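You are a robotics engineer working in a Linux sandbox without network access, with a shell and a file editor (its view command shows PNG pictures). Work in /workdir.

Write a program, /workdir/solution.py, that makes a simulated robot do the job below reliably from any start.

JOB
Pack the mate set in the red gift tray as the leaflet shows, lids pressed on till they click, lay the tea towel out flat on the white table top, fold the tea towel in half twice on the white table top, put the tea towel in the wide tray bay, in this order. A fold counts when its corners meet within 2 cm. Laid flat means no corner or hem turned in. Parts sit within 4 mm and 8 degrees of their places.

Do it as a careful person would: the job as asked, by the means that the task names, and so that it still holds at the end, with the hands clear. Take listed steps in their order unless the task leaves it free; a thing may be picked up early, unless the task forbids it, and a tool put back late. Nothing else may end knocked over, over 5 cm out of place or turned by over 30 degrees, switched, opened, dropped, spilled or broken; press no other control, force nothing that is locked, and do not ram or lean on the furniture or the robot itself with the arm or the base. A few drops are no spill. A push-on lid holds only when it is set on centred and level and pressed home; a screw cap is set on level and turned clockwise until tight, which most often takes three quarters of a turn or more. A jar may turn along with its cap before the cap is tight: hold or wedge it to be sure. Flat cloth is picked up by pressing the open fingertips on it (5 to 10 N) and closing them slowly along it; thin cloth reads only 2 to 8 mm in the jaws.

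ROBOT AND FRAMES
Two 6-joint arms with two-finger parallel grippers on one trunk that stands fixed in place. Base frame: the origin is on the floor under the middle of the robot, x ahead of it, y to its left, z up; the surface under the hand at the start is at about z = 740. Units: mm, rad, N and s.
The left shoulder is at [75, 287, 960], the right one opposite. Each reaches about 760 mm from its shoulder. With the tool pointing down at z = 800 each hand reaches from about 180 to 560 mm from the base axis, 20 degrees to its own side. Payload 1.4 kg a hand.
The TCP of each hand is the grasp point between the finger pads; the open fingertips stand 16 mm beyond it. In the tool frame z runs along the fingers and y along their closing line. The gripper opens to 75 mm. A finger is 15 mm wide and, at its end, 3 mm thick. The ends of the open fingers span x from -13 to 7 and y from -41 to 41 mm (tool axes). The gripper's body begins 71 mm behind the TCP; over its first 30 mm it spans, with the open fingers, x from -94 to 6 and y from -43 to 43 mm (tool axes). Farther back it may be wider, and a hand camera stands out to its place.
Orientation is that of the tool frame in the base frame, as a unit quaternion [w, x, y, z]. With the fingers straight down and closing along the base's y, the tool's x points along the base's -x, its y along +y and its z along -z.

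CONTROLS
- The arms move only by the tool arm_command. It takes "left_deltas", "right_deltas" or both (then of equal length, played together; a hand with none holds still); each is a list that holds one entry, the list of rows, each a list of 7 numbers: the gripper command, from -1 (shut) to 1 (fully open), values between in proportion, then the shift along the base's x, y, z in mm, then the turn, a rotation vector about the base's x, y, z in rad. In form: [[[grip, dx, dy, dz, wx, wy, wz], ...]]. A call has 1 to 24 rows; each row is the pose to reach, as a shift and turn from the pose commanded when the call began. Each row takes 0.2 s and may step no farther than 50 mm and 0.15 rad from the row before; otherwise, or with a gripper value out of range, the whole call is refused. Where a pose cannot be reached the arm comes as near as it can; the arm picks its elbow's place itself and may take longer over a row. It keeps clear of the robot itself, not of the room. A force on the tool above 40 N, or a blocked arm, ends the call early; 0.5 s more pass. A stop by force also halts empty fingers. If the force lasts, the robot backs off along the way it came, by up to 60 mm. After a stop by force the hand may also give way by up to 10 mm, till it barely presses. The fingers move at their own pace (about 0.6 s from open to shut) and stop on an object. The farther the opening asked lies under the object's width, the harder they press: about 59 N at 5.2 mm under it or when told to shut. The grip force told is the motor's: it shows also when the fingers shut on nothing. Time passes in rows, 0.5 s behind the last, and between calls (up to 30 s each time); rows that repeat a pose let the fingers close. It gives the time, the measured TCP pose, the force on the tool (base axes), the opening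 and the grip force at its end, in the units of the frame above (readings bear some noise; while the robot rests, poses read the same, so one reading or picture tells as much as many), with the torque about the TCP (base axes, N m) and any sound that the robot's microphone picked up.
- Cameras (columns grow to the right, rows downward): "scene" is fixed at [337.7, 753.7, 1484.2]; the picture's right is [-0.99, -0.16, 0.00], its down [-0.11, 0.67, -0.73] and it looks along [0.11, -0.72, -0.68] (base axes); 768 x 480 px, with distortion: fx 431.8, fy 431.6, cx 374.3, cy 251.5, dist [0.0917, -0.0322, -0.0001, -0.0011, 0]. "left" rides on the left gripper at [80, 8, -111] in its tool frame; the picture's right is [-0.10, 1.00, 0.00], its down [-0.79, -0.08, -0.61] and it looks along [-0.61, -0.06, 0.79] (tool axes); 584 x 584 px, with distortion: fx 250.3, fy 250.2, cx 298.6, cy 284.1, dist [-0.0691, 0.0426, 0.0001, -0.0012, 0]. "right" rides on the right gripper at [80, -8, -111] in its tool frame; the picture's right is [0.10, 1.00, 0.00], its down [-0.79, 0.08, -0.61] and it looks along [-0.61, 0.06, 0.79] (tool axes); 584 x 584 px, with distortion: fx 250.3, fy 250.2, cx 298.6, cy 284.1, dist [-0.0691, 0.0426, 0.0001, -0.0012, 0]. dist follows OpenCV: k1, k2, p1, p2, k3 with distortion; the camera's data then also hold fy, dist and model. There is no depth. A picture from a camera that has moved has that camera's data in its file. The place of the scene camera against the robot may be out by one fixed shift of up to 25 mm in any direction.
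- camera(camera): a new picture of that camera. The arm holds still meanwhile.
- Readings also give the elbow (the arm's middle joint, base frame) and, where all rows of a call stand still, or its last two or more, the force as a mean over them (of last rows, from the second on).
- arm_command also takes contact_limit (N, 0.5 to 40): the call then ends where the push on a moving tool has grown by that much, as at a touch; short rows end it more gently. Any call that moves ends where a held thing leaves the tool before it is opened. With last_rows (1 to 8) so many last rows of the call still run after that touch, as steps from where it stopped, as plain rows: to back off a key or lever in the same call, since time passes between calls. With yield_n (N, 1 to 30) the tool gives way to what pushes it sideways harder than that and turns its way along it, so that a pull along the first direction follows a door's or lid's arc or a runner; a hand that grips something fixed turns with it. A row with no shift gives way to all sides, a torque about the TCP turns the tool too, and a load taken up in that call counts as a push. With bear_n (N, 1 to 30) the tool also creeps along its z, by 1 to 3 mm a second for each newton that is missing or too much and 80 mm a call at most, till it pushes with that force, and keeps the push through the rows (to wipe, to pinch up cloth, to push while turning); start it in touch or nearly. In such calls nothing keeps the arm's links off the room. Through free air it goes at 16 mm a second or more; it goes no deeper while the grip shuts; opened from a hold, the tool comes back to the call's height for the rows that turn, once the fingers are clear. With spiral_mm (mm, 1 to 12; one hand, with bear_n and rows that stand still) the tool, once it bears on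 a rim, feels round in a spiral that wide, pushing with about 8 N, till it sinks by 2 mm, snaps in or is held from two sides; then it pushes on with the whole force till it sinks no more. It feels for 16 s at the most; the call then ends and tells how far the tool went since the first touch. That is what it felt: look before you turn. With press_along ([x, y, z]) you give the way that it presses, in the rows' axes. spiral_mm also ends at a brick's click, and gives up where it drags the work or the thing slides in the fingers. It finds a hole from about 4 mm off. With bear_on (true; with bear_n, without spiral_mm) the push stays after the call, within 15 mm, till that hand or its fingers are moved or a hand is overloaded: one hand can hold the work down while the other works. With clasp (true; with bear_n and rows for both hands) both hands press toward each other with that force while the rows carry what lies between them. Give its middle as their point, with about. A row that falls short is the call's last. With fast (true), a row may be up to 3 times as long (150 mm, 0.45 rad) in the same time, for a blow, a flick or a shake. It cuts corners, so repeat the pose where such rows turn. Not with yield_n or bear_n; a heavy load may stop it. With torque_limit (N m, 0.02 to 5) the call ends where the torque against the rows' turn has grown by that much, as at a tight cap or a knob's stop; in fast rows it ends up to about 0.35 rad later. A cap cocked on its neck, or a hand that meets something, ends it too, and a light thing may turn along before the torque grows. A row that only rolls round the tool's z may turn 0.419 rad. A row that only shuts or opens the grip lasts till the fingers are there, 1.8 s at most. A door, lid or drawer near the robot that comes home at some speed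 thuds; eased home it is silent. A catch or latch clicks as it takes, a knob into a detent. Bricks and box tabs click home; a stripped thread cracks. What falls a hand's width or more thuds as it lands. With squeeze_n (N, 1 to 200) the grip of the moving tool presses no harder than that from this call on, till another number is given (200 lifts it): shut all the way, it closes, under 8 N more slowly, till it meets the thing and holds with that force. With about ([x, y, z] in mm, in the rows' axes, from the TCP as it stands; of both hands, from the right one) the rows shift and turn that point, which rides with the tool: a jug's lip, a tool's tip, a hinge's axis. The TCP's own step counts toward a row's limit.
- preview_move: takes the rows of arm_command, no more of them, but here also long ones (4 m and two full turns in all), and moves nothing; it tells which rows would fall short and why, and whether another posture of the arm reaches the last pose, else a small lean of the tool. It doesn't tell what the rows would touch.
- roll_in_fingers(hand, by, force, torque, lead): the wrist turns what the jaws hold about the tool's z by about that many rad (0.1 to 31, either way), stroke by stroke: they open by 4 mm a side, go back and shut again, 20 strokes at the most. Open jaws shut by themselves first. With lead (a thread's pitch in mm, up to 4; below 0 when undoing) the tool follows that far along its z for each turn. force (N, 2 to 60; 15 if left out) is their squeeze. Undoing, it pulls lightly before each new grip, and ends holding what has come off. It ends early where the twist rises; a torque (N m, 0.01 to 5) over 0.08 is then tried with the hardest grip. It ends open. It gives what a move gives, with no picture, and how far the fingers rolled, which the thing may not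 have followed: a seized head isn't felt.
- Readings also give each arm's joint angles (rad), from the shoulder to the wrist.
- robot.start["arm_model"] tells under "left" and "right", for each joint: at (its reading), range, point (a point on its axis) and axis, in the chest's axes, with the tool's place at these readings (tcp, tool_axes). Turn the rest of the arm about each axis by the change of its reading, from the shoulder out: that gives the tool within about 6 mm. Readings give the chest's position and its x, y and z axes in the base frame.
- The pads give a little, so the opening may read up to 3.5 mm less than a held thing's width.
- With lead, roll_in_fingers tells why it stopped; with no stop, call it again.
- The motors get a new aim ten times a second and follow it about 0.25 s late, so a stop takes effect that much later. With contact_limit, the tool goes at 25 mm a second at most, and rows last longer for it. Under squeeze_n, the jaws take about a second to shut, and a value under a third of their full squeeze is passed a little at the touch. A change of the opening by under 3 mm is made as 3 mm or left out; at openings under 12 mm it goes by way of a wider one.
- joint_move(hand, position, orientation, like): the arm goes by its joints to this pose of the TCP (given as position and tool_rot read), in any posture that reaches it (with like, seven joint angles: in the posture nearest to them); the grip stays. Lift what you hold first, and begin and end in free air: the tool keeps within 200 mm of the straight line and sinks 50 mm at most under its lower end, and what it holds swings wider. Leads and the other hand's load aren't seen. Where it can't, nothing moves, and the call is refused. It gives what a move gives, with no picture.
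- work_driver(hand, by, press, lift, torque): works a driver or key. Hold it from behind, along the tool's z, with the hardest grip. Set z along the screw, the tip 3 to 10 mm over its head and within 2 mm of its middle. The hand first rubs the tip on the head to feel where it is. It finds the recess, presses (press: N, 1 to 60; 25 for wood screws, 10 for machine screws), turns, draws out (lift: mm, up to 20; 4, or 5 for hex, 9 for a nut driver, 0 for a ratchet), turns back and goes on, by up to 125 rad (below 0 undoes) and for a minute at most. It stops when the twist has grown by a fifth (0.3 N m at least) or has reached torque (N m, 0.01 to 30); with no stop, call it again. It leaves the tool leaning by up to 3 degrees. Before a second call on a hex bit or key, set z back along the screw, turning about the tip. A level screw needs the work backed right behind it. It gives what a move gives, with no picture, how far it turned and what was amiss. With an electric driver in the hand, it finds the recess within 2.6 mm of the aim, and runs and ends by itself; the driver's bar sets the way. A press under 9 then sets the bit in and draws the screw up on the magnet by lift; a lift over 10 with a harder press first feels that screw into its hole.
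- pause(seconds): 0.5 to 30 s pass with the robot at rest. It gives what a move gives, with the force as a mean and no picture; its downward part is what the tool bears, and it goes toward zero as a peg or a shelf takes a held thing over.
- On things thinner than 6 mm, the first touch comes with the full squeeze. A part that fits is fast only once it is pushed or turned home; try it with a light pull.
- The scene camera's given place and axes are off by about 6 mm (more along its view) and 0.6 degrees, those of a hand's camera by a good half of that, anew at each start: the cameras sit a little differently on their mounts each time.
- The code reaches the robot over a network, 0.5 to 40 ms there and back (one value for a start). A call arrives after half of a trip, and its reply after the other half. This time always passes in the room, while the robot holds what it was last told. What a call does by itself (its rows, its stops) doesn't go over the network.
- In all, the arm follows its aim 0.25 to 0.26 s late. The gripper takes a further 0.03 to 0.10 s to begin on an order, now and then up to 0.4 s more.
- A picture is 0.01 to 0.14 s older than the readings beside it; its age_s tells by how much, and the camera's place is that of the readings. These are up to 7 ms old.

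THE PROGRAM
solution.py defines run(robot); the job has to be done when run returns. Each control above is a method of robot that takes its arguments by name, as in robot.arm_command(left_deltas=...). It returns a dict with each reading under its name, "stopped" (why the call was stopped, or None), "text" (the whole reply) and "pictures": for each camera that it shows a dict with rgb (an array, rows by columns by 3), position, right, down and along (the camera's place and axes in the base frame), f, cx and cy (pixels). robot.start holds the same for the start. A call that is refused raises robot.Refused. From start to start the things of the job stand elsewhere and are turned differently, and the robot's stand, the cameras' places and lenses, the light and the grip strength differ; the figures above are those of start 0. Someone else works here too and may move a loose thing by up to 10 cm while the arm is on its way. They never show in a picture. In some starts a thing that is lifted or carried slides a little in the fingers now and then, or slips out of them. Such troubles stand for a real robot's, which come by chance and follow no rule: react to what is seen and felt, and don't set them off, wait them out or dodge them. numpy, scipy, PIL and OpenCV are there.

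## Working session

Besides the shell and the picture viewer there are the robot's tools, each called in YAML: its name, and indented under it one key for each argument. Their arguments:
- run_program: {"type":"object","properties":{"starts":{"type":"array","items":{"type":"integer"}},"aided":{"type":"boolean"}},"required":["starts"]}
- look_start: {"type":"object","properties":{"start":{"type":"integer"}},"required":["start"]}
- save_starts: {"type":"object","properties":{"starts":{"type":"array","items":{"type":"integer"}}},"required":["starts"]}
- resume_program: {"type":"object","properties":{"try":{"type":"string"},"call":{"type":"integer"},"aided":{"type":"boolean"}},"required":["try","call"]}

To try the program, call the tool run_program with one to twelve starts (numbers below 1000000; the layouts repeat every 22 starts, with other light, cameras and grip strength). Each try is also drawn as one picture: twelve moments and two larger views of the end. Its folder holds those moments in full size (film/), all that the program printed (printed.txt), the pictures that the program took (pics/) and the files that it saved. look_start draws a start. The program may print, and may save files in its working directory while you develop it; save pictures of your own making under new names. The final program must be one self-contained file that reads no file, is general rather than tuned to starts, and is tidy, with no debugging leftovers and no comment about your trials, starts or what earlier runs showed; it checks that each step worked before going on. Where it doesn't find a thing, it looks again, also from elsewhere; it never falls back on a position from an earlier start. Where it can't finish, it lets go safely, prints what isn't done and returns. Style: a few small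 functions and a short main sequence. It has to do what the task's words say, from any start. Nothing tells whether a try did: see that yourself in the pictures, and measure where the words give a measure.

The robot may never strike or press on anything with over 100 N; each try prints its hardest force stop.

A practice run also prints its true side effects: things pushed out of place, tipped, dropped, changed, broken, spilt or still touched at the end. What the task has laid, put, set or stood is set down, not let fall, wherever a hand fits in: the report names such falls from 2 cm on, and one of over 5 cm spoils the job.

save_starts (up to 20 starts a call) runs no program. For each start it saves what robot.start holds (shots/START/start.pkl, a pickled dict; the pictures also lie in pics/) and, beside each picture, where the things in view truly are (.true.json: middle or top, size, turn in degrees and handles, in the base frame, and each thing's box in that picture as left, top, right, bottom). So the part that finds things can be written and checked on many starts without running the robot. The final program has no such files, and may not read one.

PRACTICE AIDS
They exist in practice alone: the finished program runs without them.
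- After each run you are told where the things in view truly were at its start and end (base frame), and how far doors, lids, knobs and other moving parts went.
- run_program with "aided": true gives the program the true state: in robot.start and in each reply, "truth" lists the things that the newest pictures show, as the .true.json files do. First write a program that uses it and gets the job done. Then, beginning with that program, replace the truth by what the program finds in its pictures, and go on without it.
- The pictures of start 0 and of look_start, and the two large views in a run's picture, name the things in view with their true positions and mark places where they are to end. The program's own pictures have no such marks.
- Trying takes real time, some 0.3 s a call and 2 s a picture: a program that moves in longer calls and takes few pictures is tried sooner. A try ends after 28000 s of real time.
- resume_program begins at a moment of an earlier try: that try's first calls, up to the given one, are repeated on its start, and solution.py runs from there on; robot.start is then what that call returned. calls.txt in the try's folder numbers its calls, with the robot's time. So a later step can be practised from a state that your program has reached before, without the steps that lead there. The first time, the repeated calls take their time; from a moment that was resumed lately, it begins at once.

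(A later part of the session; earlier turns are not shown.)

```bash
cd /workdir; ls; ls src dev | head -150; wc -l src/*.py solution.py
```

```text
build.py
dev
pics
runs
shots
solution.py
src
start0
v
dev:
c1.py
ch1.py
ch2.py
ch3.py
ch4.py
ch5.py
chain.py
crop.py
cz.py
dry.py
dry2.py
dry3.py
dry4.py
dry5.py
dry6.py
dry7.py
dry8.py
dry9.py
e1.py
e2.py
e3.py
e4.py
e5.py
e6.py
e60.py
e61.py
e62.py
ear.pkl
ears.py
ed.py
fake.py
fing.py
fit1.py
fit2.pkl
fit2.py
fit3.py
g1.py
g2.py
g3.py
h2.py
h3.py
heap.py
k1.pkl
k1.py
k2.py
k3.py
kin.py
l1.py
l2.py
last.sh
lean.pkl
lg.sh
lib0.py
ln.py
m1.py
m2.py
m3.py
m4.py
mont.py
off.py
p1.py
q1.py
q10.py
q2.py
q3.py
q4.out
q4.py
q5.py
q6.py
q7.py
q8.py
q9.py
r1.py
r2.py
r3.py
r4.py
reach6.py
s1.py
s2.py
s3.py
s4.py
s5.py
sc.py
show.py
stack.pkl
state.py
sum.py
sum2.py
t1.py
t2.py
top.py
vis.py
w1.py
w2.py
w3.py
w4.py
z.py
zc.py
zk.py
zs.py
zz.py

src:
core.py
debug.py
exp.py
fold.py
fold_v2.py
fold_v3.py
fold_v4.py
fold_v5.py
fold_v6.py
fold_v7.py
fold_v8.py
hands.py
hands_old.py
hands_v2.py
hands_v3.py
hands_v4.py
hands_v5.py
hands_v6.py
hands_v7.py
hands_v8.py
main.py
pack.py
pack_v8.py
parts.py
prim.py
state.py
towel.py
towel_v2.py
towel_v8.py
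tray.py
vision.py
x1.py
x10.py
x11.py
x12.py
x13.py
x14.py
x15.py
x16.py
x17.py
x18.py
x19.py
x2.py
x20.py
x21.py
x22.py
   306 src/core.py
    65 src/debug.py
    29 src/exp.py
   274 src/fold.py
    74 src/fold_v2.py
   145 src/fold_v3.py
   153 src/fold_v4.py
   152 src/fold_v5.py
   124 src/fold_v6.py
   189 src/fold_v7.py
   214 src/fold_v8.py
   422 src/hands.py
   210 src/hands_old.py
   309 src/hands_v2.py
   380 src/hands_v3.py
   378 src/hands_v4.py
   370 src/hands_v5.py
   386 src/hands_v6.py
   386 src/hands_v7.py
   420 src/hands_v8.py
    33 src/main.py
   366 src/pack.py
   318 src/pack_v8.py
   130 src/parts.py
    47 src/prim.py
    16 src/state.py
   163 src/towel.py
    89 src/towel_v2.py
   154 src/towel_v8.py
   127 src/tray.py
   138 src/vision.py
    52 src/x1.py
    67 src/x10.py
    45 src/x11.py
    24 src/x12.py
    39 src/x13.py
    23 src/x14.py
    28 src/x15.py
     6 src/x16.py
     8 src/x17.py
     6 src/x18.py
     4 src/x19.py
    70 src/x2.py
     4 src/x20.py
     8 src/x21.py
    27 src/x22.py
    35 src/x23.py
    24 src/x24.py
    27 src/x25.py
    37 src/x26.py
     6 src/x27.py
     5 src/x28.py
     6 src/x29.py
    18 src/x3.py
     3 src/x30.py
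     6 src/x31.py
    18 src/x32.py
    14 src/x4.py
    67 src/x5.py
    65 src/x6.py
    43 src/x7.py
    46 src/x8.py
    29 src/x9.py
  2042 solution.py
  9469 total
```

```bash
cd /workdir; cat src/core.py
```

```text
"""Packs the mate set in the gift tray, then spreads, folds and packs the tea towel."""
from collections import namedtuple
from contextlib import suppress
from itertools import product

import cv2
import numpy as np
from scipy.cluster.hierarchy import fclusterdata
from scipy.interpolate import CubicSpline
from scipy.ndimage import map_coordinates
from scipy.optimize import least_squares
from scipy.spatial.distance import cdist, pdist
from scipy.spatial.transform import Rotation

TABLE = 740.0
UP = np.array([0.0, 0.0, 1.0])
DOWN = np.diag([-1.0, 1.0, -1.0])


class Trouble(Exception):
    """A step could not be done."""


# ---------------------------------------------------------------- geometry

def turn(rotvec):
    return cv2.Rodrigues(np.asarray(rotvec, float))[0]


def turn_vector(matrix):
    return Rotation.from_matrix(matrix).as_rotvec()


def about(axis, angle):
    return turn(np.eye(3)[axis] * angle)


def unit(v):
    v = np.asarray(v, float)
    return v / (np.linalg.norm(v, axis=-1, keepdims=True) + 1e-9)


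def length(v):
    return np.linalg.norm(v, axis=-1)


def at(point, z):
    return np.array([point[0], point[1], z], float)


def heading(v):
    return np.degrees(np.arctan2(v[1], v[0]))


def toward(degrees):
    return np.array([np.cos(np.radians(degrees)), np.sin(np.radians(degrees)), 0.0])


def wrap(degrees, period=360):
    return (degrees + period / 2) % period - period / 2


def placed(pose, points):
    """Points of a thing's own frame, for the thing at this pose. A pose is a point and a frame."""
    return pose[0] + np.asarray(points, float) @ pose[1].T


def joined(first, second):
    return placed(first, second[0]), first[1] @ second[1]


def undone(pose):
    return -pose[0] @ pose[1], pose[1].T


def camera_pose(picture):
    left, _, right = np.linalg.svd(np.transpose([picture["right"], picture["down"], picture["along"]]))
    return np.array(picture["position"], float), left @ right


def facing(yaw, tilt=0.0):
    """Fingers down, camera looking toward `yaw`, fingertips swung forward by `tilt` degrees."""
    return about(2, np.radians(yaw)) @ about(1, -np.radians(tilt)) @ DOWN


# ---------------------------------------------------------------- arms

JOINT_LOW = np.array([-2.4, -1.35, 0.62, -1.45, -1.4, -1.96])
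JOINT_HIGH = np.array([2.4, 1.95, 2.75, 1.45, 1.4, 1.96])
STIFFNESS = np.array([50.0, 75, 80, 10, 5, 5]) * 1000  # N mm per rad
LEANS = sorted(product(range(-48, 100, 3), range(-30, 31, 10), range(-90, 91, 15)), key=lambda angles: np.abs(angles) @ [1, 1.4, 2.5])
HAND_BALLS = np.array([(x, side * y, z, radius) for side in (1, -1) for x, y, z, radius in (
    (4, 35, 12, 4), (-4, 35, 12, 4), (2, 37, -3, 4), (-14, 37, -3, 4), (0, 40, -22, 7), (-26, 40, -22, 7),
    (-4, 46, -42, 10), (-38, 46, -42, 10), (-58, 52, -54, 12), (-82, 56, -64, 14), (-10, 30, -84, 17), (-45, 30, -84, 17),
    (-80, 30, -84, 17), (-20, 50, -115, 25), (-70, 50, -115, 25), (80, 14, -120, 28), (35, 0, -125, 25), (60, 0, -70, 6), (42, 0, -35, 6))])


def forward(q):
    """Pose of the TCP, from the foot of the arm, at the joint angles q."""
    frame = about(2, q[0])
    point = frame @ [20, 0, 0]
    for angle, link in ((q[1], [0, 0, 264]), (q[2] - np.pi / 2, [245, 0, 60]), (q[3] - np.pi / 2, [0, 0, -74])):
        frame = frame @ about(1, angle)
        point = point + frame @ link
    frame = frame @ about(0, q[4]) @ about(2, -q[5])
    return point + frame @ [-44, 0, -166], frame @ DOWN


def inverse(point, frame):
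    """Joint angles for a pose of the TCP; beyond its reach the arm is taken as stretched."""
    wrist = point - frame @ [44, 0, 166]
    swing = np.arctan2(wrist[1], wrist[0])
    local = about(2, -swing) @ frame
    pitch = np.arctan2(local[0, 2], -local[2, 2])
    out = np.hypot(wrist[0], wrist[1]) - 20 - 74 * np.sin(pitch)
    up = wrist[2] + 74 * np.cos(pitch)
    upper, fore = 264, np.hypot(245, 60)
    bend = np.arccos(np.clip((out ** 2 + up ** 2 - upper ** 2 - fore ** 2) / (2 * upper * fore), -1, 1))
    shoulder = np.arctan2(out, up) - np.arctan2(fore * np.sin(bend), upper + fore * np.cos(bend))
    elbow = bend + np.arctan2(60, 245)
    return np.array([swing, shoulder, elbow, np.pi - pitch - shoulder - elbow,
                     np.arcsin(np.clip(local[1, 2], -1, 1)), np.arctan2(local[1, 0], local[1, 1])])


def friction(q):
    """How far each joint stays behind its command."""
    return np.radians([0.22, max(0.52, 0.0018 * (length(forward(q)[0][:2]) - 40)), 0.48, 0.43, 0.33, 0.33])


def give(q):
    """How far each joint gives way to a push of 1 N from below."""
    return np.array([forward(q + step)[0][2] - forward(q)[0][2] for step in np.eye(6) * 0.001]) * 1000 / STIFFNESS


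def off_base(pose):
    """How far the hand stays from the robot's base plate, which overhangs the table."""
    x, y, z = placed(pose, HAND_BALLS[:, :3]).T
    return (length(np.maximum(np.c_[x - 163, np.abs(y) - 475, np.abs(z - 877) - 42], 0)) - HAND_BALLS[:, 3]).min()


class Arm:
    """One arm. Its poses are true ones: the readings, corrected by what its camera has seen."""

    def __init__(self, robot, name):
        self.robot, self.name = robot, name
        self.side = 1 if name == "left" else -1
        self.foot = np.array([60.0, 300.0 * self.side, 960.0])
        self.errors = np.zeros(12)  # joint offsets, shift of the foot, turn of the camera
        self.lens_shift = np.zeros(3)
        self.white = np.full(3, 190.0)
        self.lag = self.lead = self.strain = np.zeros(6)
        self.clicks = 0
        self.read(robot.start)
        self.gap = self.opening
        self.mount = joined(undone(self.pose()), camera_pose(robot.start["pictures"][name]))

    def read(self, reply):
        w, x, y, z = reply[self.name + "_tool_rot"]
        self.q = inverse(reply[self.name + "_position"] - self.foot, Rotation.from_quat([x, y, z, w]).as_matrix())
        self.opening, self.grip = reply[self.name + "_opening"], reply[self.name + "_grasp_force"]
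        self.time = reply["time_s"]
        self.force = np.array(reply[self.name + "_wrist_force"], float)  #D

    def pose(self, q=None, errors=None):
        errors = self.errors if errors is None else errors
        point, frame = forward((self.q if q is None else q) + errors[:6])
        return point + self.foot + errors[6:9], frame

    def eye(self, q=None, errors=None):
        """The true pose of the hand's camera."""
        errors = self.errors if errors is None else errors
        return joined(self.pose(q, errors), (self.mount[0] + self.lens_shift, self.mount[1] @ turn(errors[9:])))

    @property
    def point(self):
        return self.pose()[0]

    @property
    def frame(self):
        return self.pose()[1]

    def joints(self, point, frame):
        return inverse(point - self.foot - self.errors[6:9], frame) - self.errors[:6]

    def reaches(self, point, frame, margin=0.0):
        q = self.joints(point, frame)
        return bool(np.all(q > JOINT_LOW + margin) and np.all(q < JOINT_HIGH - margin))

    def bearing(self, point):
        return heading(np.asarray(point)[:2] - self.foot[:2])

    def leaned(self, point, frame):
        """The frame, swung outward, sideways or round just far enough for the arm to reach the point."""
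        axes = np.radians([toward(self.bearing(point) - 90), toward(self.bearing(point))])
        for least, (*lean, spin) in product((0, -15), LEANS):
            swung = turn(lean @ axes) @ about(2, np.radians(spin)) @ frame
            if self.reaches(point, swung) and off_base((point, swung)) > least:
                return swung
        raise Trouble(f"the {self.name} hand cannot reach {np.round(point)}")

    def commands(self, poses, pushes):
        """Joint angles to command for these true poses and downward pushes, each joint led by its friction."""
        q, lag, result = self.q + self.strain, self.lag - self.strain, []
        for pose, push in zip(poses, pushes):
            goal = self.joints(*pose)
            self.strain = -push * give(goal) if push else np.zeros(6)
            lag = np.clip(lag + 8 * (goal + self.strain - q), -friction(goal), friction(goal))
            q = goal + self.strain
            result.append(q + lag)
        self.lead = lag
        return result

    def follow(self, reply, command, touching):
        """Takes in a reply and keeps track of how far the command leads each joint."""
        self.read(reply)
        self.clicks += "snap" in reply["text"]
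        self.lag, band = command - self.q, friction(self.q)
        if reply["stopped"] or f"{self.name} hand out of reach" in reply["text"] or not touching:
            self.lag = np.where(np.abs(self.lead) > 0.95 * band, self.lead, np.clip(self.lag, -band, band))
            self.strain = np.zeros(6)


def tip_at(point, frame):
    """The hand's pose with its fingertips at this point."""
    return point - frame @ [7 * np.clip(-12 * frame[2, 0], -1, 1), 0, 16], frame


def tips(arm):
    return 2 * arm.point - tip_at(arm.point, arm.frame)[0]


def between(start, end, share):
    """The pose that lies this share of the way from one pose to another."""
    return (start[0] + (end[0] - start[0]) * share,
            turn(turn_vector(end[1] @ start[1].T) * share) @ start[1])


def in_rows(paths, step):
    """Cuts paths of equally many poses into rows that are no longer than `step`."""
    here = {arm: arm.pose() for arm in paths}
    rows = {arm: [] for arm in paths}
    for index in range(len(next(iter(paths.values())))):
        count = max(max(length(path[index][0] - here[arm][0]) / step,
                        length(turn_vector(path[index][1] @ here[arm][1].T)) / 0.1) for arm, path in paths.items())
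        count = max(1, int(np.ceil(count)))
        for arm, path in paths.items():
            for k in range(1, count + 1):
                point, frame = between(here[arm], path[index], k / count)
                rows[arm].append((point, frame if arm.reaches(point, frame, -0.05) else arm.leaned(point, frame)))
            here[arm] = path[index]
    return rows


def play(rows, gaps=None, pushes=None, **options):
    """Sends rows of true poses, optionally with finger gaps and downward pushes, in as many calls as it takes."""
    count = len(next(iter(rows.values())))
    touching, pushes = pushes is not None, np.zeros(count) + (0 if pushes is None else pushes)
    for first in range(0, count, 24):
        deltas, last = {}, {}
        for arm, poses in rows.items():
            origin = previous = forward(arm.q + arm.lag)
            deltas[arm.name + "_deltas"] = [lines := []]
            for k, command in enumerate(arm.commands(poses[first:first + 24], pushes[first:])):
                pose = forward(command)
                size = max(length(pose[0] - previous[0]) / 49, length(turn_vector(pose[1] @ previous[1].T)) / 0.145)
                previous = pose = between(previous, pose, 1 / max(size / (3 if options.get("fast") else 1), 1))
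                arm.gap = gaps[arm][first + k] if gaps and arm in gaps else arm.gap
                lines.append([float(v) for v in (np.clip(arm.gap / 37.5 - 1, -1, 1), *(pose[0] - origin[0]),
                                                 *turn_vector(pose[1] @ origin[1].T))])
            last[arm] = inverse(*previous)
        reply = arm.robot.arm_command(**deltas, **options)
        for arm in rows:
            arm.follow(reply, last[arm], touching)
        note(reply, rows, first, options)  #D
        if reply["stopped"]:
            break
    return reply


def travel(paths, step=35.0, within=8.0, **options):
    """Moves one or both hands along their paths, and makes up for a miss at the end."""
    for _ in range(4):
        reply = play({arm: rows + rows[-1:] for arm, rows in in_rows(paths, step).items()}, **options)
        paths = {arm: path[-1:] for arm, path in paths.items()}
        if reply["stopped"] or all(length(arm.point - path[0][0]) < within for arm, path in paths.items()):
            break
    return reply


def move(arm, point, frame=None, **options):
    return travel({arm: [(np.asarray(point, float), arm.frame if frame is None else frame)]}, **options)


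def fingers(gaps, rows=3, **options):
    """Takes the fingers of one or both hands to these gaps while the hands hold still."""
    return play({arm: [arm.pose()] * (rows + 1) for arm in gaps},
                {arm: [*np.linspace(arm.gap, gap, rows + 1)[1:], gap] for arm, gap in gaps.items()}, **options)


def ease(*arms):
    """Takes the push off hands that press on something."""
    return play({arm: [arm.pose()] * 4 for arm in arms}, pushes=0)


def park(arm):
    move(arm, np.array([330, 500 * arm.side, 990.0]), facing(15 * arm.side, 5), step=45, within=50)
```

```bash
cd /workdir; cat src/vision.py src/towel.py
```

```text
# ---------------------------------------------------------------- pictures

FINGER_INSIDE = np.array([[-6.0, 0, 15.7], [-31, 0, -19.3]])
FINGER_OUTSIDE = np.array([[6.0, 3.4, 11.9], [6, 7.4, -10.6], [6, 17.8, -35.2]])


def finger_edges(side, opening):
    """The inner and the outer edge of a finger as the camera sees them, in the tool's frame."""
    return [(edge + [0, opening / 2, 0]) * [1, side, 1] for edge in (FINGER_INSIDE, FINGER_OUTSIDE)]


class View:
    """A picture of a hand's camera. The table is about 1 in `rgb`; r, g and b are the logarithms."""

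    def __init__(self, arm):
        reply = arm.robot.camera(camera=arm.name)
        picture = reply["pictures"][arm.name]
        point, frame = joined(camera_pose(picture), undone(arm.mount))
        arm.q = inverse(point - arm.foot, frame)
        keep(reply, arm.name, arm)  #D
        self.arm, self.q, self.eye, self.hand = arm, arm.q, arm.eye(), arm.pose()
        self.lens = np.array([[picture["f"], 0, picture["cx"]], [0, picture["fy"], picture["cy"]], [0, 0, 1]])
        self.distortion = np.array(picture["dist"], float)
        self.rgb = cv2.GaussianBlur(np.array(picture["rgb"], np.float32), (0, 0), 0.8) / np.float32(arm.white)
        self.r, self.g, self.b = np.moveaxis(np.log(self.rgb + 0.02), 2, 0)
        self.free = self.beside_hand()

    def beside_hand(self):
        """Mask of the pixels that the hand does not cover."""
        covered = np.zeros(self.r.shape, np.uint8)
        for side in (1, -1):
            inside, outside = finger_edges(side, self.arm.opening)
            root = [outside[-1] + (outside[-1] - outside[-2]) * 1.2, inside[-1] + [0, 0, -20]]
            shape = self.project(placed(self.hand, np.vstack([inside[::-1], outside, root])))
            cv2.fillPoly(covered, [np.int32(shape)], 1)
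        covered = cv2.dilate(covered, np.ones((7, 7)))
        covered[366:, 90:500] = covered[430:] = 1
        return np.pad(1 - covered[3:-3, 3:-3], 3)

    def project(self, points):
        local = placed(undone(self.eye), points)
        flat = local[..., :2] / np.maximum(local[..., 2:], 1.0)
        square = np.minimum((flat ** 2).sum(-1, keepdims=True), 4)
        k1, k2, p1, p2, _ = self.distortion
        bent = flat * (1 + k1 * square + k2 * square ** 2 + 2 * (flat @ [[p2], [p1]])) + square * [p2, p1]
        return bent * self.lens.diagonal()[:2] + self.lens[:2, 2]

    def ground(self, pixels, z=TABLE):
        """The points at height z that these pixels show."""
        flat = cv2.undistortPoints(np.array(pixels, float).reshape(-1, 1, 2), self.lens, self.distortion)[:, 0]
        rays = np.c_[flat, np.ones(len(flat))] @ self.eye[1].T
        return self.eye[0] + rays * (z - self.eye[0][2]) / np.minimum(rays[:, 2:], -0.05)

    def tint(self, weights):
        return weights[0] * self.r + weights[1] * self.g + weights[2] * self.b

    def hide(self, points):
        """Leaves out the part of the picture that the hull of these points covers."""
        ahead = points[placed(undone(self.eye), points)[:, 2] > 15]
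        if len(ahead):
            cv2.fillConvexPoly(self.free, cv2.convexHull(np.int32(self.project(ahead))), 0)

    def shows(self, points):
        return sample(self.free, self.project(points), 0) > 0


def sample(layer, pixels, order=1):
    return map_coordinates(layer, [pixels[..., 1], pixels[..., 0]], order=order)


def ramp(value, low, high):
    return np.clip((value - low) / (high - low), 0, 1)


def line(start, end, count):
    return np.linspace(start, end, count, dtype=float)


def circle(centre, radius, start=0, end=350, count=36):
    angles = np.radians(np.linspace(start, end, count))
    return centre + radius * np.c_[np.cos(angles), np.sin(angles), 0 * angles]


def find_edge(view, points, layer, reach):
    """Looks across a curve for the step at which the layer rises toward the curve's left."""
    pixels = view.project(points)
    normals = unit(np.gradient(pixels, axis=0)[:, ::-1] * [1, -1])
    offsets = np.arange(-reach - 1.5, reach + 1.51, 0.5)
    across = pixels[:, None] + normals[:, None] * offsets[:, None]
    values, free = sample(layer, across), sample(view.free, across, 0)
    colours = np.dstack([sample(view.rgb[..., channel], across) for channel in range(3)])
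    rise = (values[:, 4:] - values[:, :-4]) * free[:, 4:] * free[:, :-4]
    change = length(colours[:, 4:] - colours[:, :-4])
    near = np.abs(np.arange(rise.shape[1]) - rise.argmax(1)[:, None]) <= 2
    best, each = (change * near)[:, 1:-1].argmax(1) + 1, np.arange(len(points))
    before, peak, after = (change[each, best + k] for k in (-1, 0, 1))
    offset = offsets[best + 2] + np.clip((after - before) / (4 * (2 * peak - before - after) + 1e-9), -0.25, 0.25)
    good = (rise[each, best] > 0.1) & (free[each, best - 1] * free[each, best + 5] > 0) & view.shows(points)
    return pixels + normals * offset[:, None], normals * good[:, None]


def fit(views, outline, guess, spread, reaches=(8, 4, 2)):
    """Moves a thing's pose until its outline lies on the edges in the pictures.

    `outline(view, eye)` gives curves in the thing's own frame, each with the layer to look in.
    `spread` tells how far the pose may be from the guess: three shifts in mm and three turns in degrees.
    Returns the pose and the share of the outline that was found."""
    def pose_for(x):
        return joined(guess, ((x * spread)[:3], turn(np.radians(x * spread)[3:])))

    def misses(x):
        pose = pose_for(x)
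        return np.concatenate([((view.project(placed(pose, points)) - pixels) * normals).sum(1)
                               for view, points, pixels, normals in found] + [2 * x])

    x = np.zeros(6)
    for reach in reaches:
        pose, found = pose_for(x), []
        for view in views:
            curves = outline(view, placed(undone(pose), view.eye[0]))
            edges = [(points, *find_edge(view, placed(pose, points), layer, reach)) for points, layer in curves]
            found.append((view, *map(np.vstack, zip(*edges))))
        x = least_squares(misses, x, loss="soft_l1", f_scale=max(0.4, reach / 8), max_nfev=12).x
    hit = np.concatenate([normals.any(1) for *_, normals in found]) & (np.abs(misses(x)[:-6]) < 1.2)
    shown = sum(view.shows(placed(pose, points)).sum() for view, points, *_ in found)
    FITS.append((found, hit))  #D
    return pose_for(x), hit.sum() / max(shown, min(len(hit) * 0.6, 100))


def largest_patch(mask):
    count, labels, stats, _ = cv2.connectedComponentsWithStats(np.uint8(mask), connectivity=4)
    return labels == 1 + stats[1:, 4].argmax() if count > 1 else labels > 0


def pixels_of(mask):
    return np.argwhere(mask)[:, ::-1]


# ---------------------------------------------------------------- seeing the towel

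TOWEL = np.array([460.0, 345.0])
CLOTH = TABLE + 2
GREEN, CREAM = (-1, 2, -1), (3, 4, -6)
STRIPES = (18.6, 34.6), (46.0, 53.0)
FIRST_DOT, DOT_RADII = np.array([101.5, 48, 0]), np.array([8.2, 15.8, 0])
TURNED, EARED, OPEN = range(3)
Corner = namedtuple("Corner", "point frame openness")  # its x runs along the long edge and its y along the short one


def greens(view):
    mask = (view.tint(GREEN) > 0.42) & (view.g - view.r > -0.03) & (view.g - view.b > 0.12) & (view.g > -1.9)
    return cv2.medianBlur(np.uint8(mask), 3) & view.free


def green_points(view):
    """Points of the towel's stripes and dots, as they lie on the table."""
    pixels = pixels_of(greens(view))
    points = view.ground(pixels, CLOTH) if len(pixels) else np.zeros((0, 3))
    points = points[(np.abs(points[:, :2] - [390, 100]) < [270, 560]).all(1)]
    if len(points) < 30:
        return points[:0]
    points = points[::1 + len(points) // 1000]
    groups = fclusterdata(points, 85, "distance")
    return points[groups == np.bincount(groups).argmax()]


def stripe_end(view, near, outward, reach):
    """The outer end of the largest piece of stripe near a point, and the direction along it from there; or None."""
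    mask = greens(view)
    pixels = pixels_of(mask)
    if len(pixels):
        mask[tuple(pixels[length(view.ground(pixels, CLOTH) - near) > reach].T[::-1])] = 0
    pixels = pixels_of(largest_patch(mask))
    if len(pixels) < 200:
        return None
    points = view.ground(pixels, CLOTH + 8)
    apart = length(points - points[(points @ outward).argmax()])
    last, piece = points[apart < 24], points[apart < 60]
    inward = np.linalg.eigh(np.cov(piece.T))[1][:, 2]
    inward *= np.sign(inward @ (piece.mean(0) - last.mean(0)) + 1e-9)
    return last.mean(0) + inward * np.percentile((last - last.mean(0)) @ inward, 3), inward


def corner_outline(view, eye):
    curves = [FIRST_DOT + circle(0, 1, 0, 340, 16) * DOT_RADII]
    for low, high in STRIPES:
        curves += [line([low, 95, 0], [low, 32, 0], 9), line([high, 32, 0], [high, 95, 0], 9)]
    layer = view.tint(GREEN)
    return [(points if eye[2] > 0 else points[::-1], layer) for points in curves]


def dots_in(view):
    """The middle of each dot in the picture, with the heading of its short axis."""
    count, labels = cv2.connectedComponents(greens(view))
    for label in range(1, count):
        points = view.ground(pixels_of(labels == label), CLOTH)
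        if len(points) > 15:
            sizes, axes = np.linalg.eigh(np.cov(points[:, :2].T))
            if np.all(np.abs(2 * np.sqrt(np.abs(sizes)) - DOT_RADII[:2]) < [4, 6]):
                yield points.mean(0), heading(axes[:, 0])


def patch(view, layer, pose, xs, ys):
    """A layer of the picture on a millimetre grid that spans these x and y of a pose's own frame."""
    grid = np.stack(np.meshgrid(np.arange(*xs), np.arange(*ys), [0], indexing="ij"), -1)[:, :, 0]
    return sample(layer, view.project(placed(pose, grid)))


def openness(view, pose):
    """TURNED if the wide stripe ends short of the corner's hem, EARED if the table shows where its tip should be."""
    x, y = np.argwhere(patch(view, greens(view), pose, (0, 40), (-25, 65))).T - [[0], [25]]
    end = np.percentile([*y[(x > 17) & (x < 36)], 65], 3)
    if end > 15 or y.max() < 45:
        return TURNED
    tip, cream = joined(pose, ([np.percentile(x[y > end + 19], 3) - 19, end - 1, 0], np.eye(3))), view.tint(CREAM)
    table = np.median([*patch(view, cream, tip, (-14, -6), (-12, 25)).flat, *patch(view, cream, tip, (-14, 14), (-14, -6)).flat])
    cloth = np.percentile(patch(view, cream, tip, (58, 70), (4, 30)), 70)
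    SCORE.append(round((patch(view, cream, tip, (3, 11), (4, 12)).mean() - table) / (cloth - table), 2))  #D
    return OPEN if patch(view, cream, tip, (3, 11), (4, 12)).mean() - table > 0.3 * (cloth - table) else EARED


def corners_in(view):
    """The corners that the picture shows, found by their stripes and their first dot."""
    green, found = greens(view), []
    stripe = line([26.6, 35, 0], [26.6, 90, 0], 8)
    beyond = np.array([[x, y, 0] for x in range(6, 47, 5) for y in (-32, -39)])

    def covered(pose, points, mask=green):
        return sample(mask, view.project(placed(pose, points)), 0).mean()

    for (middle, yaw), swing, flip in product(dots_in(view), (0, 180), (0, np.pi)):
        frame = about(2, np.radians(yaw + swing)) @ about(0, flip)
        guess = middle - frame @ FIRST_DOT, frame
        if covered(guess, stripe) > 0.3 and covered(guess, beyond) < 0.5:
            scale = 250 / length(guess[0] - view.eye[0])
            pose, share = fit([view], corner_outline, guess, [6, 6, 4, 3, 3, 5], (round(9 * scale), round(1 + 3 * scale), 2))
            if share > 0.68 and covered(pose, stripe) > 0.7 and covered(pose, beyond, view.free - green) > 0.9:
                frame = about(2, np.radians(heading(pose[1][:, 0]))) @ about(0, np.pi * (pose[1][2, 2] < 0))
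                pose = view.ground(view.project(pose[0]), CLOTH + 2)[0], frame
                found.append(Corner(*pose, openness(view, pose)))
    return found


def corner_under(view, top):
    """Where the corner under this one lies, as told by what shows of the lower layer and by the width of the fold."""
    y = np.argwhere(patch(view, greens(view), top, (-15, 65), (-50, 225)))[:, 1] - 50
    rim, crease = np.percentile(y, [0.4, 99.6])
    cream = patch(view, view.tint(CREAM), top, (-45, 6), (12, 40)).mean(1)
    table, cloth = np.median(cream[:15]), np.percentile(patch(view, view.tint(CREAM), top, (60, 75), (10, 70)), 60)
    beyond = 1.3 * (ramp((cream[10:] - table) / max(cloth - table, 0.1), 0.25, 0.55).sum() - 6)
    say('under', round(beyond, 1), rim, crease)  #D
    return placed(top, [-max(beyond, 0), rim if rim < -3 else max(2 * crease - TOWEL[1], 0), 0])


def corner_near(corners, point, reach):
    """The corner nearest to a point, or None if there is none within reach."""
    apart = [length((corner.point - point)[:2]) for corner in corners]
    return corners[np.argmin(apart)] if corners and min(apart) < reach else None


def table_edge(view, near, reach):
    """The y of the table's left edge abreast of a point, looked for within reach of it."""
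    steps, best = np.arange(-reach, reach + 1.0), []
    x, y = np.meshgrid(np.arange(-150, 151, 5.0), steps, indexing="ij")
    plain = view.free & (1 - cv2.dilate(greens(view), np.ones((7, 7))))
    for slope in np.linspace(-0.04, 0.04, 9):
        pixels = view.project(at(near, TABLE) + np.dstack([x, y + slope * x, 0 * x]))
        light, free = sample(view.g + view.b, pixels), sample(plain, pixels, 0)
        fall = (np.clip(light[:, :-6] - light[:, 6:], -0.3, 0.6) * free[:, :-6] * free[:, 6:]).sum(0)
        fall = np.convolve(fall, [1, 2, 3, 2, 1], "same")
        best.append((fall.max(), near[1] + steps[fall.argmax() + 3]))
    return max(best)[1]


def patches(view, height):
    """The green patches of a picture, largest first, as points at this height."""
    count, labels, stats, _ = cv2.connectedComponentsWithStats(greens(view), connectivity=4)
    return [view.ground(pixels_of(labels == label), height) for label in 1 + np.argsort(-stats[1:, 4]) if stats[label, 4] > 15]


def end_near(view, guess, height):
    """An end of the folded towel, as its wide stripe shows it: the middle of its hem, with x pointing inward. Or None."""
    for points in patches(view, height):
        along = np.linalg.eigh(np.cov(points.T))[1][:, 2]
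        inward = np.cross(along, UP) * np.sign(np.cross(along, UP) @ guess[1][:, 0])
        low, high = np.percentile((points - points.mean(0)) @ along, [0.3, 99.7])
        hem = at(points.mean(0) + along * (low + high) / 2 - inward * np.mean(STRIPES[0]), CLOTH)
        if high - low > 110 and length((hem - guess[0])[:2]) < 120 and inward @ guess[1][:, 0] > 0.5:
            say('RESULT end', hem, round(heading(inward)), 'width', round(high - low), 'prior', guess[0][:2], round(heading(guess[1][:, 0])))  #D
            return hem, about(2, np.radians(heading(inward)))
    say('RESULT end None')  #D
    return None


def lower_hem(view, tip, side):
    """The x of the lower layer's hem, whose stripe shows on the outer side of the fingertips; or None."""
    points = view.ground(pixels_of(greens(view)), CLOTH) - tip
    points = points[(np.abs(points[:, 0] - 30) < 90) & (np.abs(points[:, 1] * side - 24) < 26)]
    return tip[0] + np.percentile(points[:, 0], 99) if len(points) > 40 else None
```

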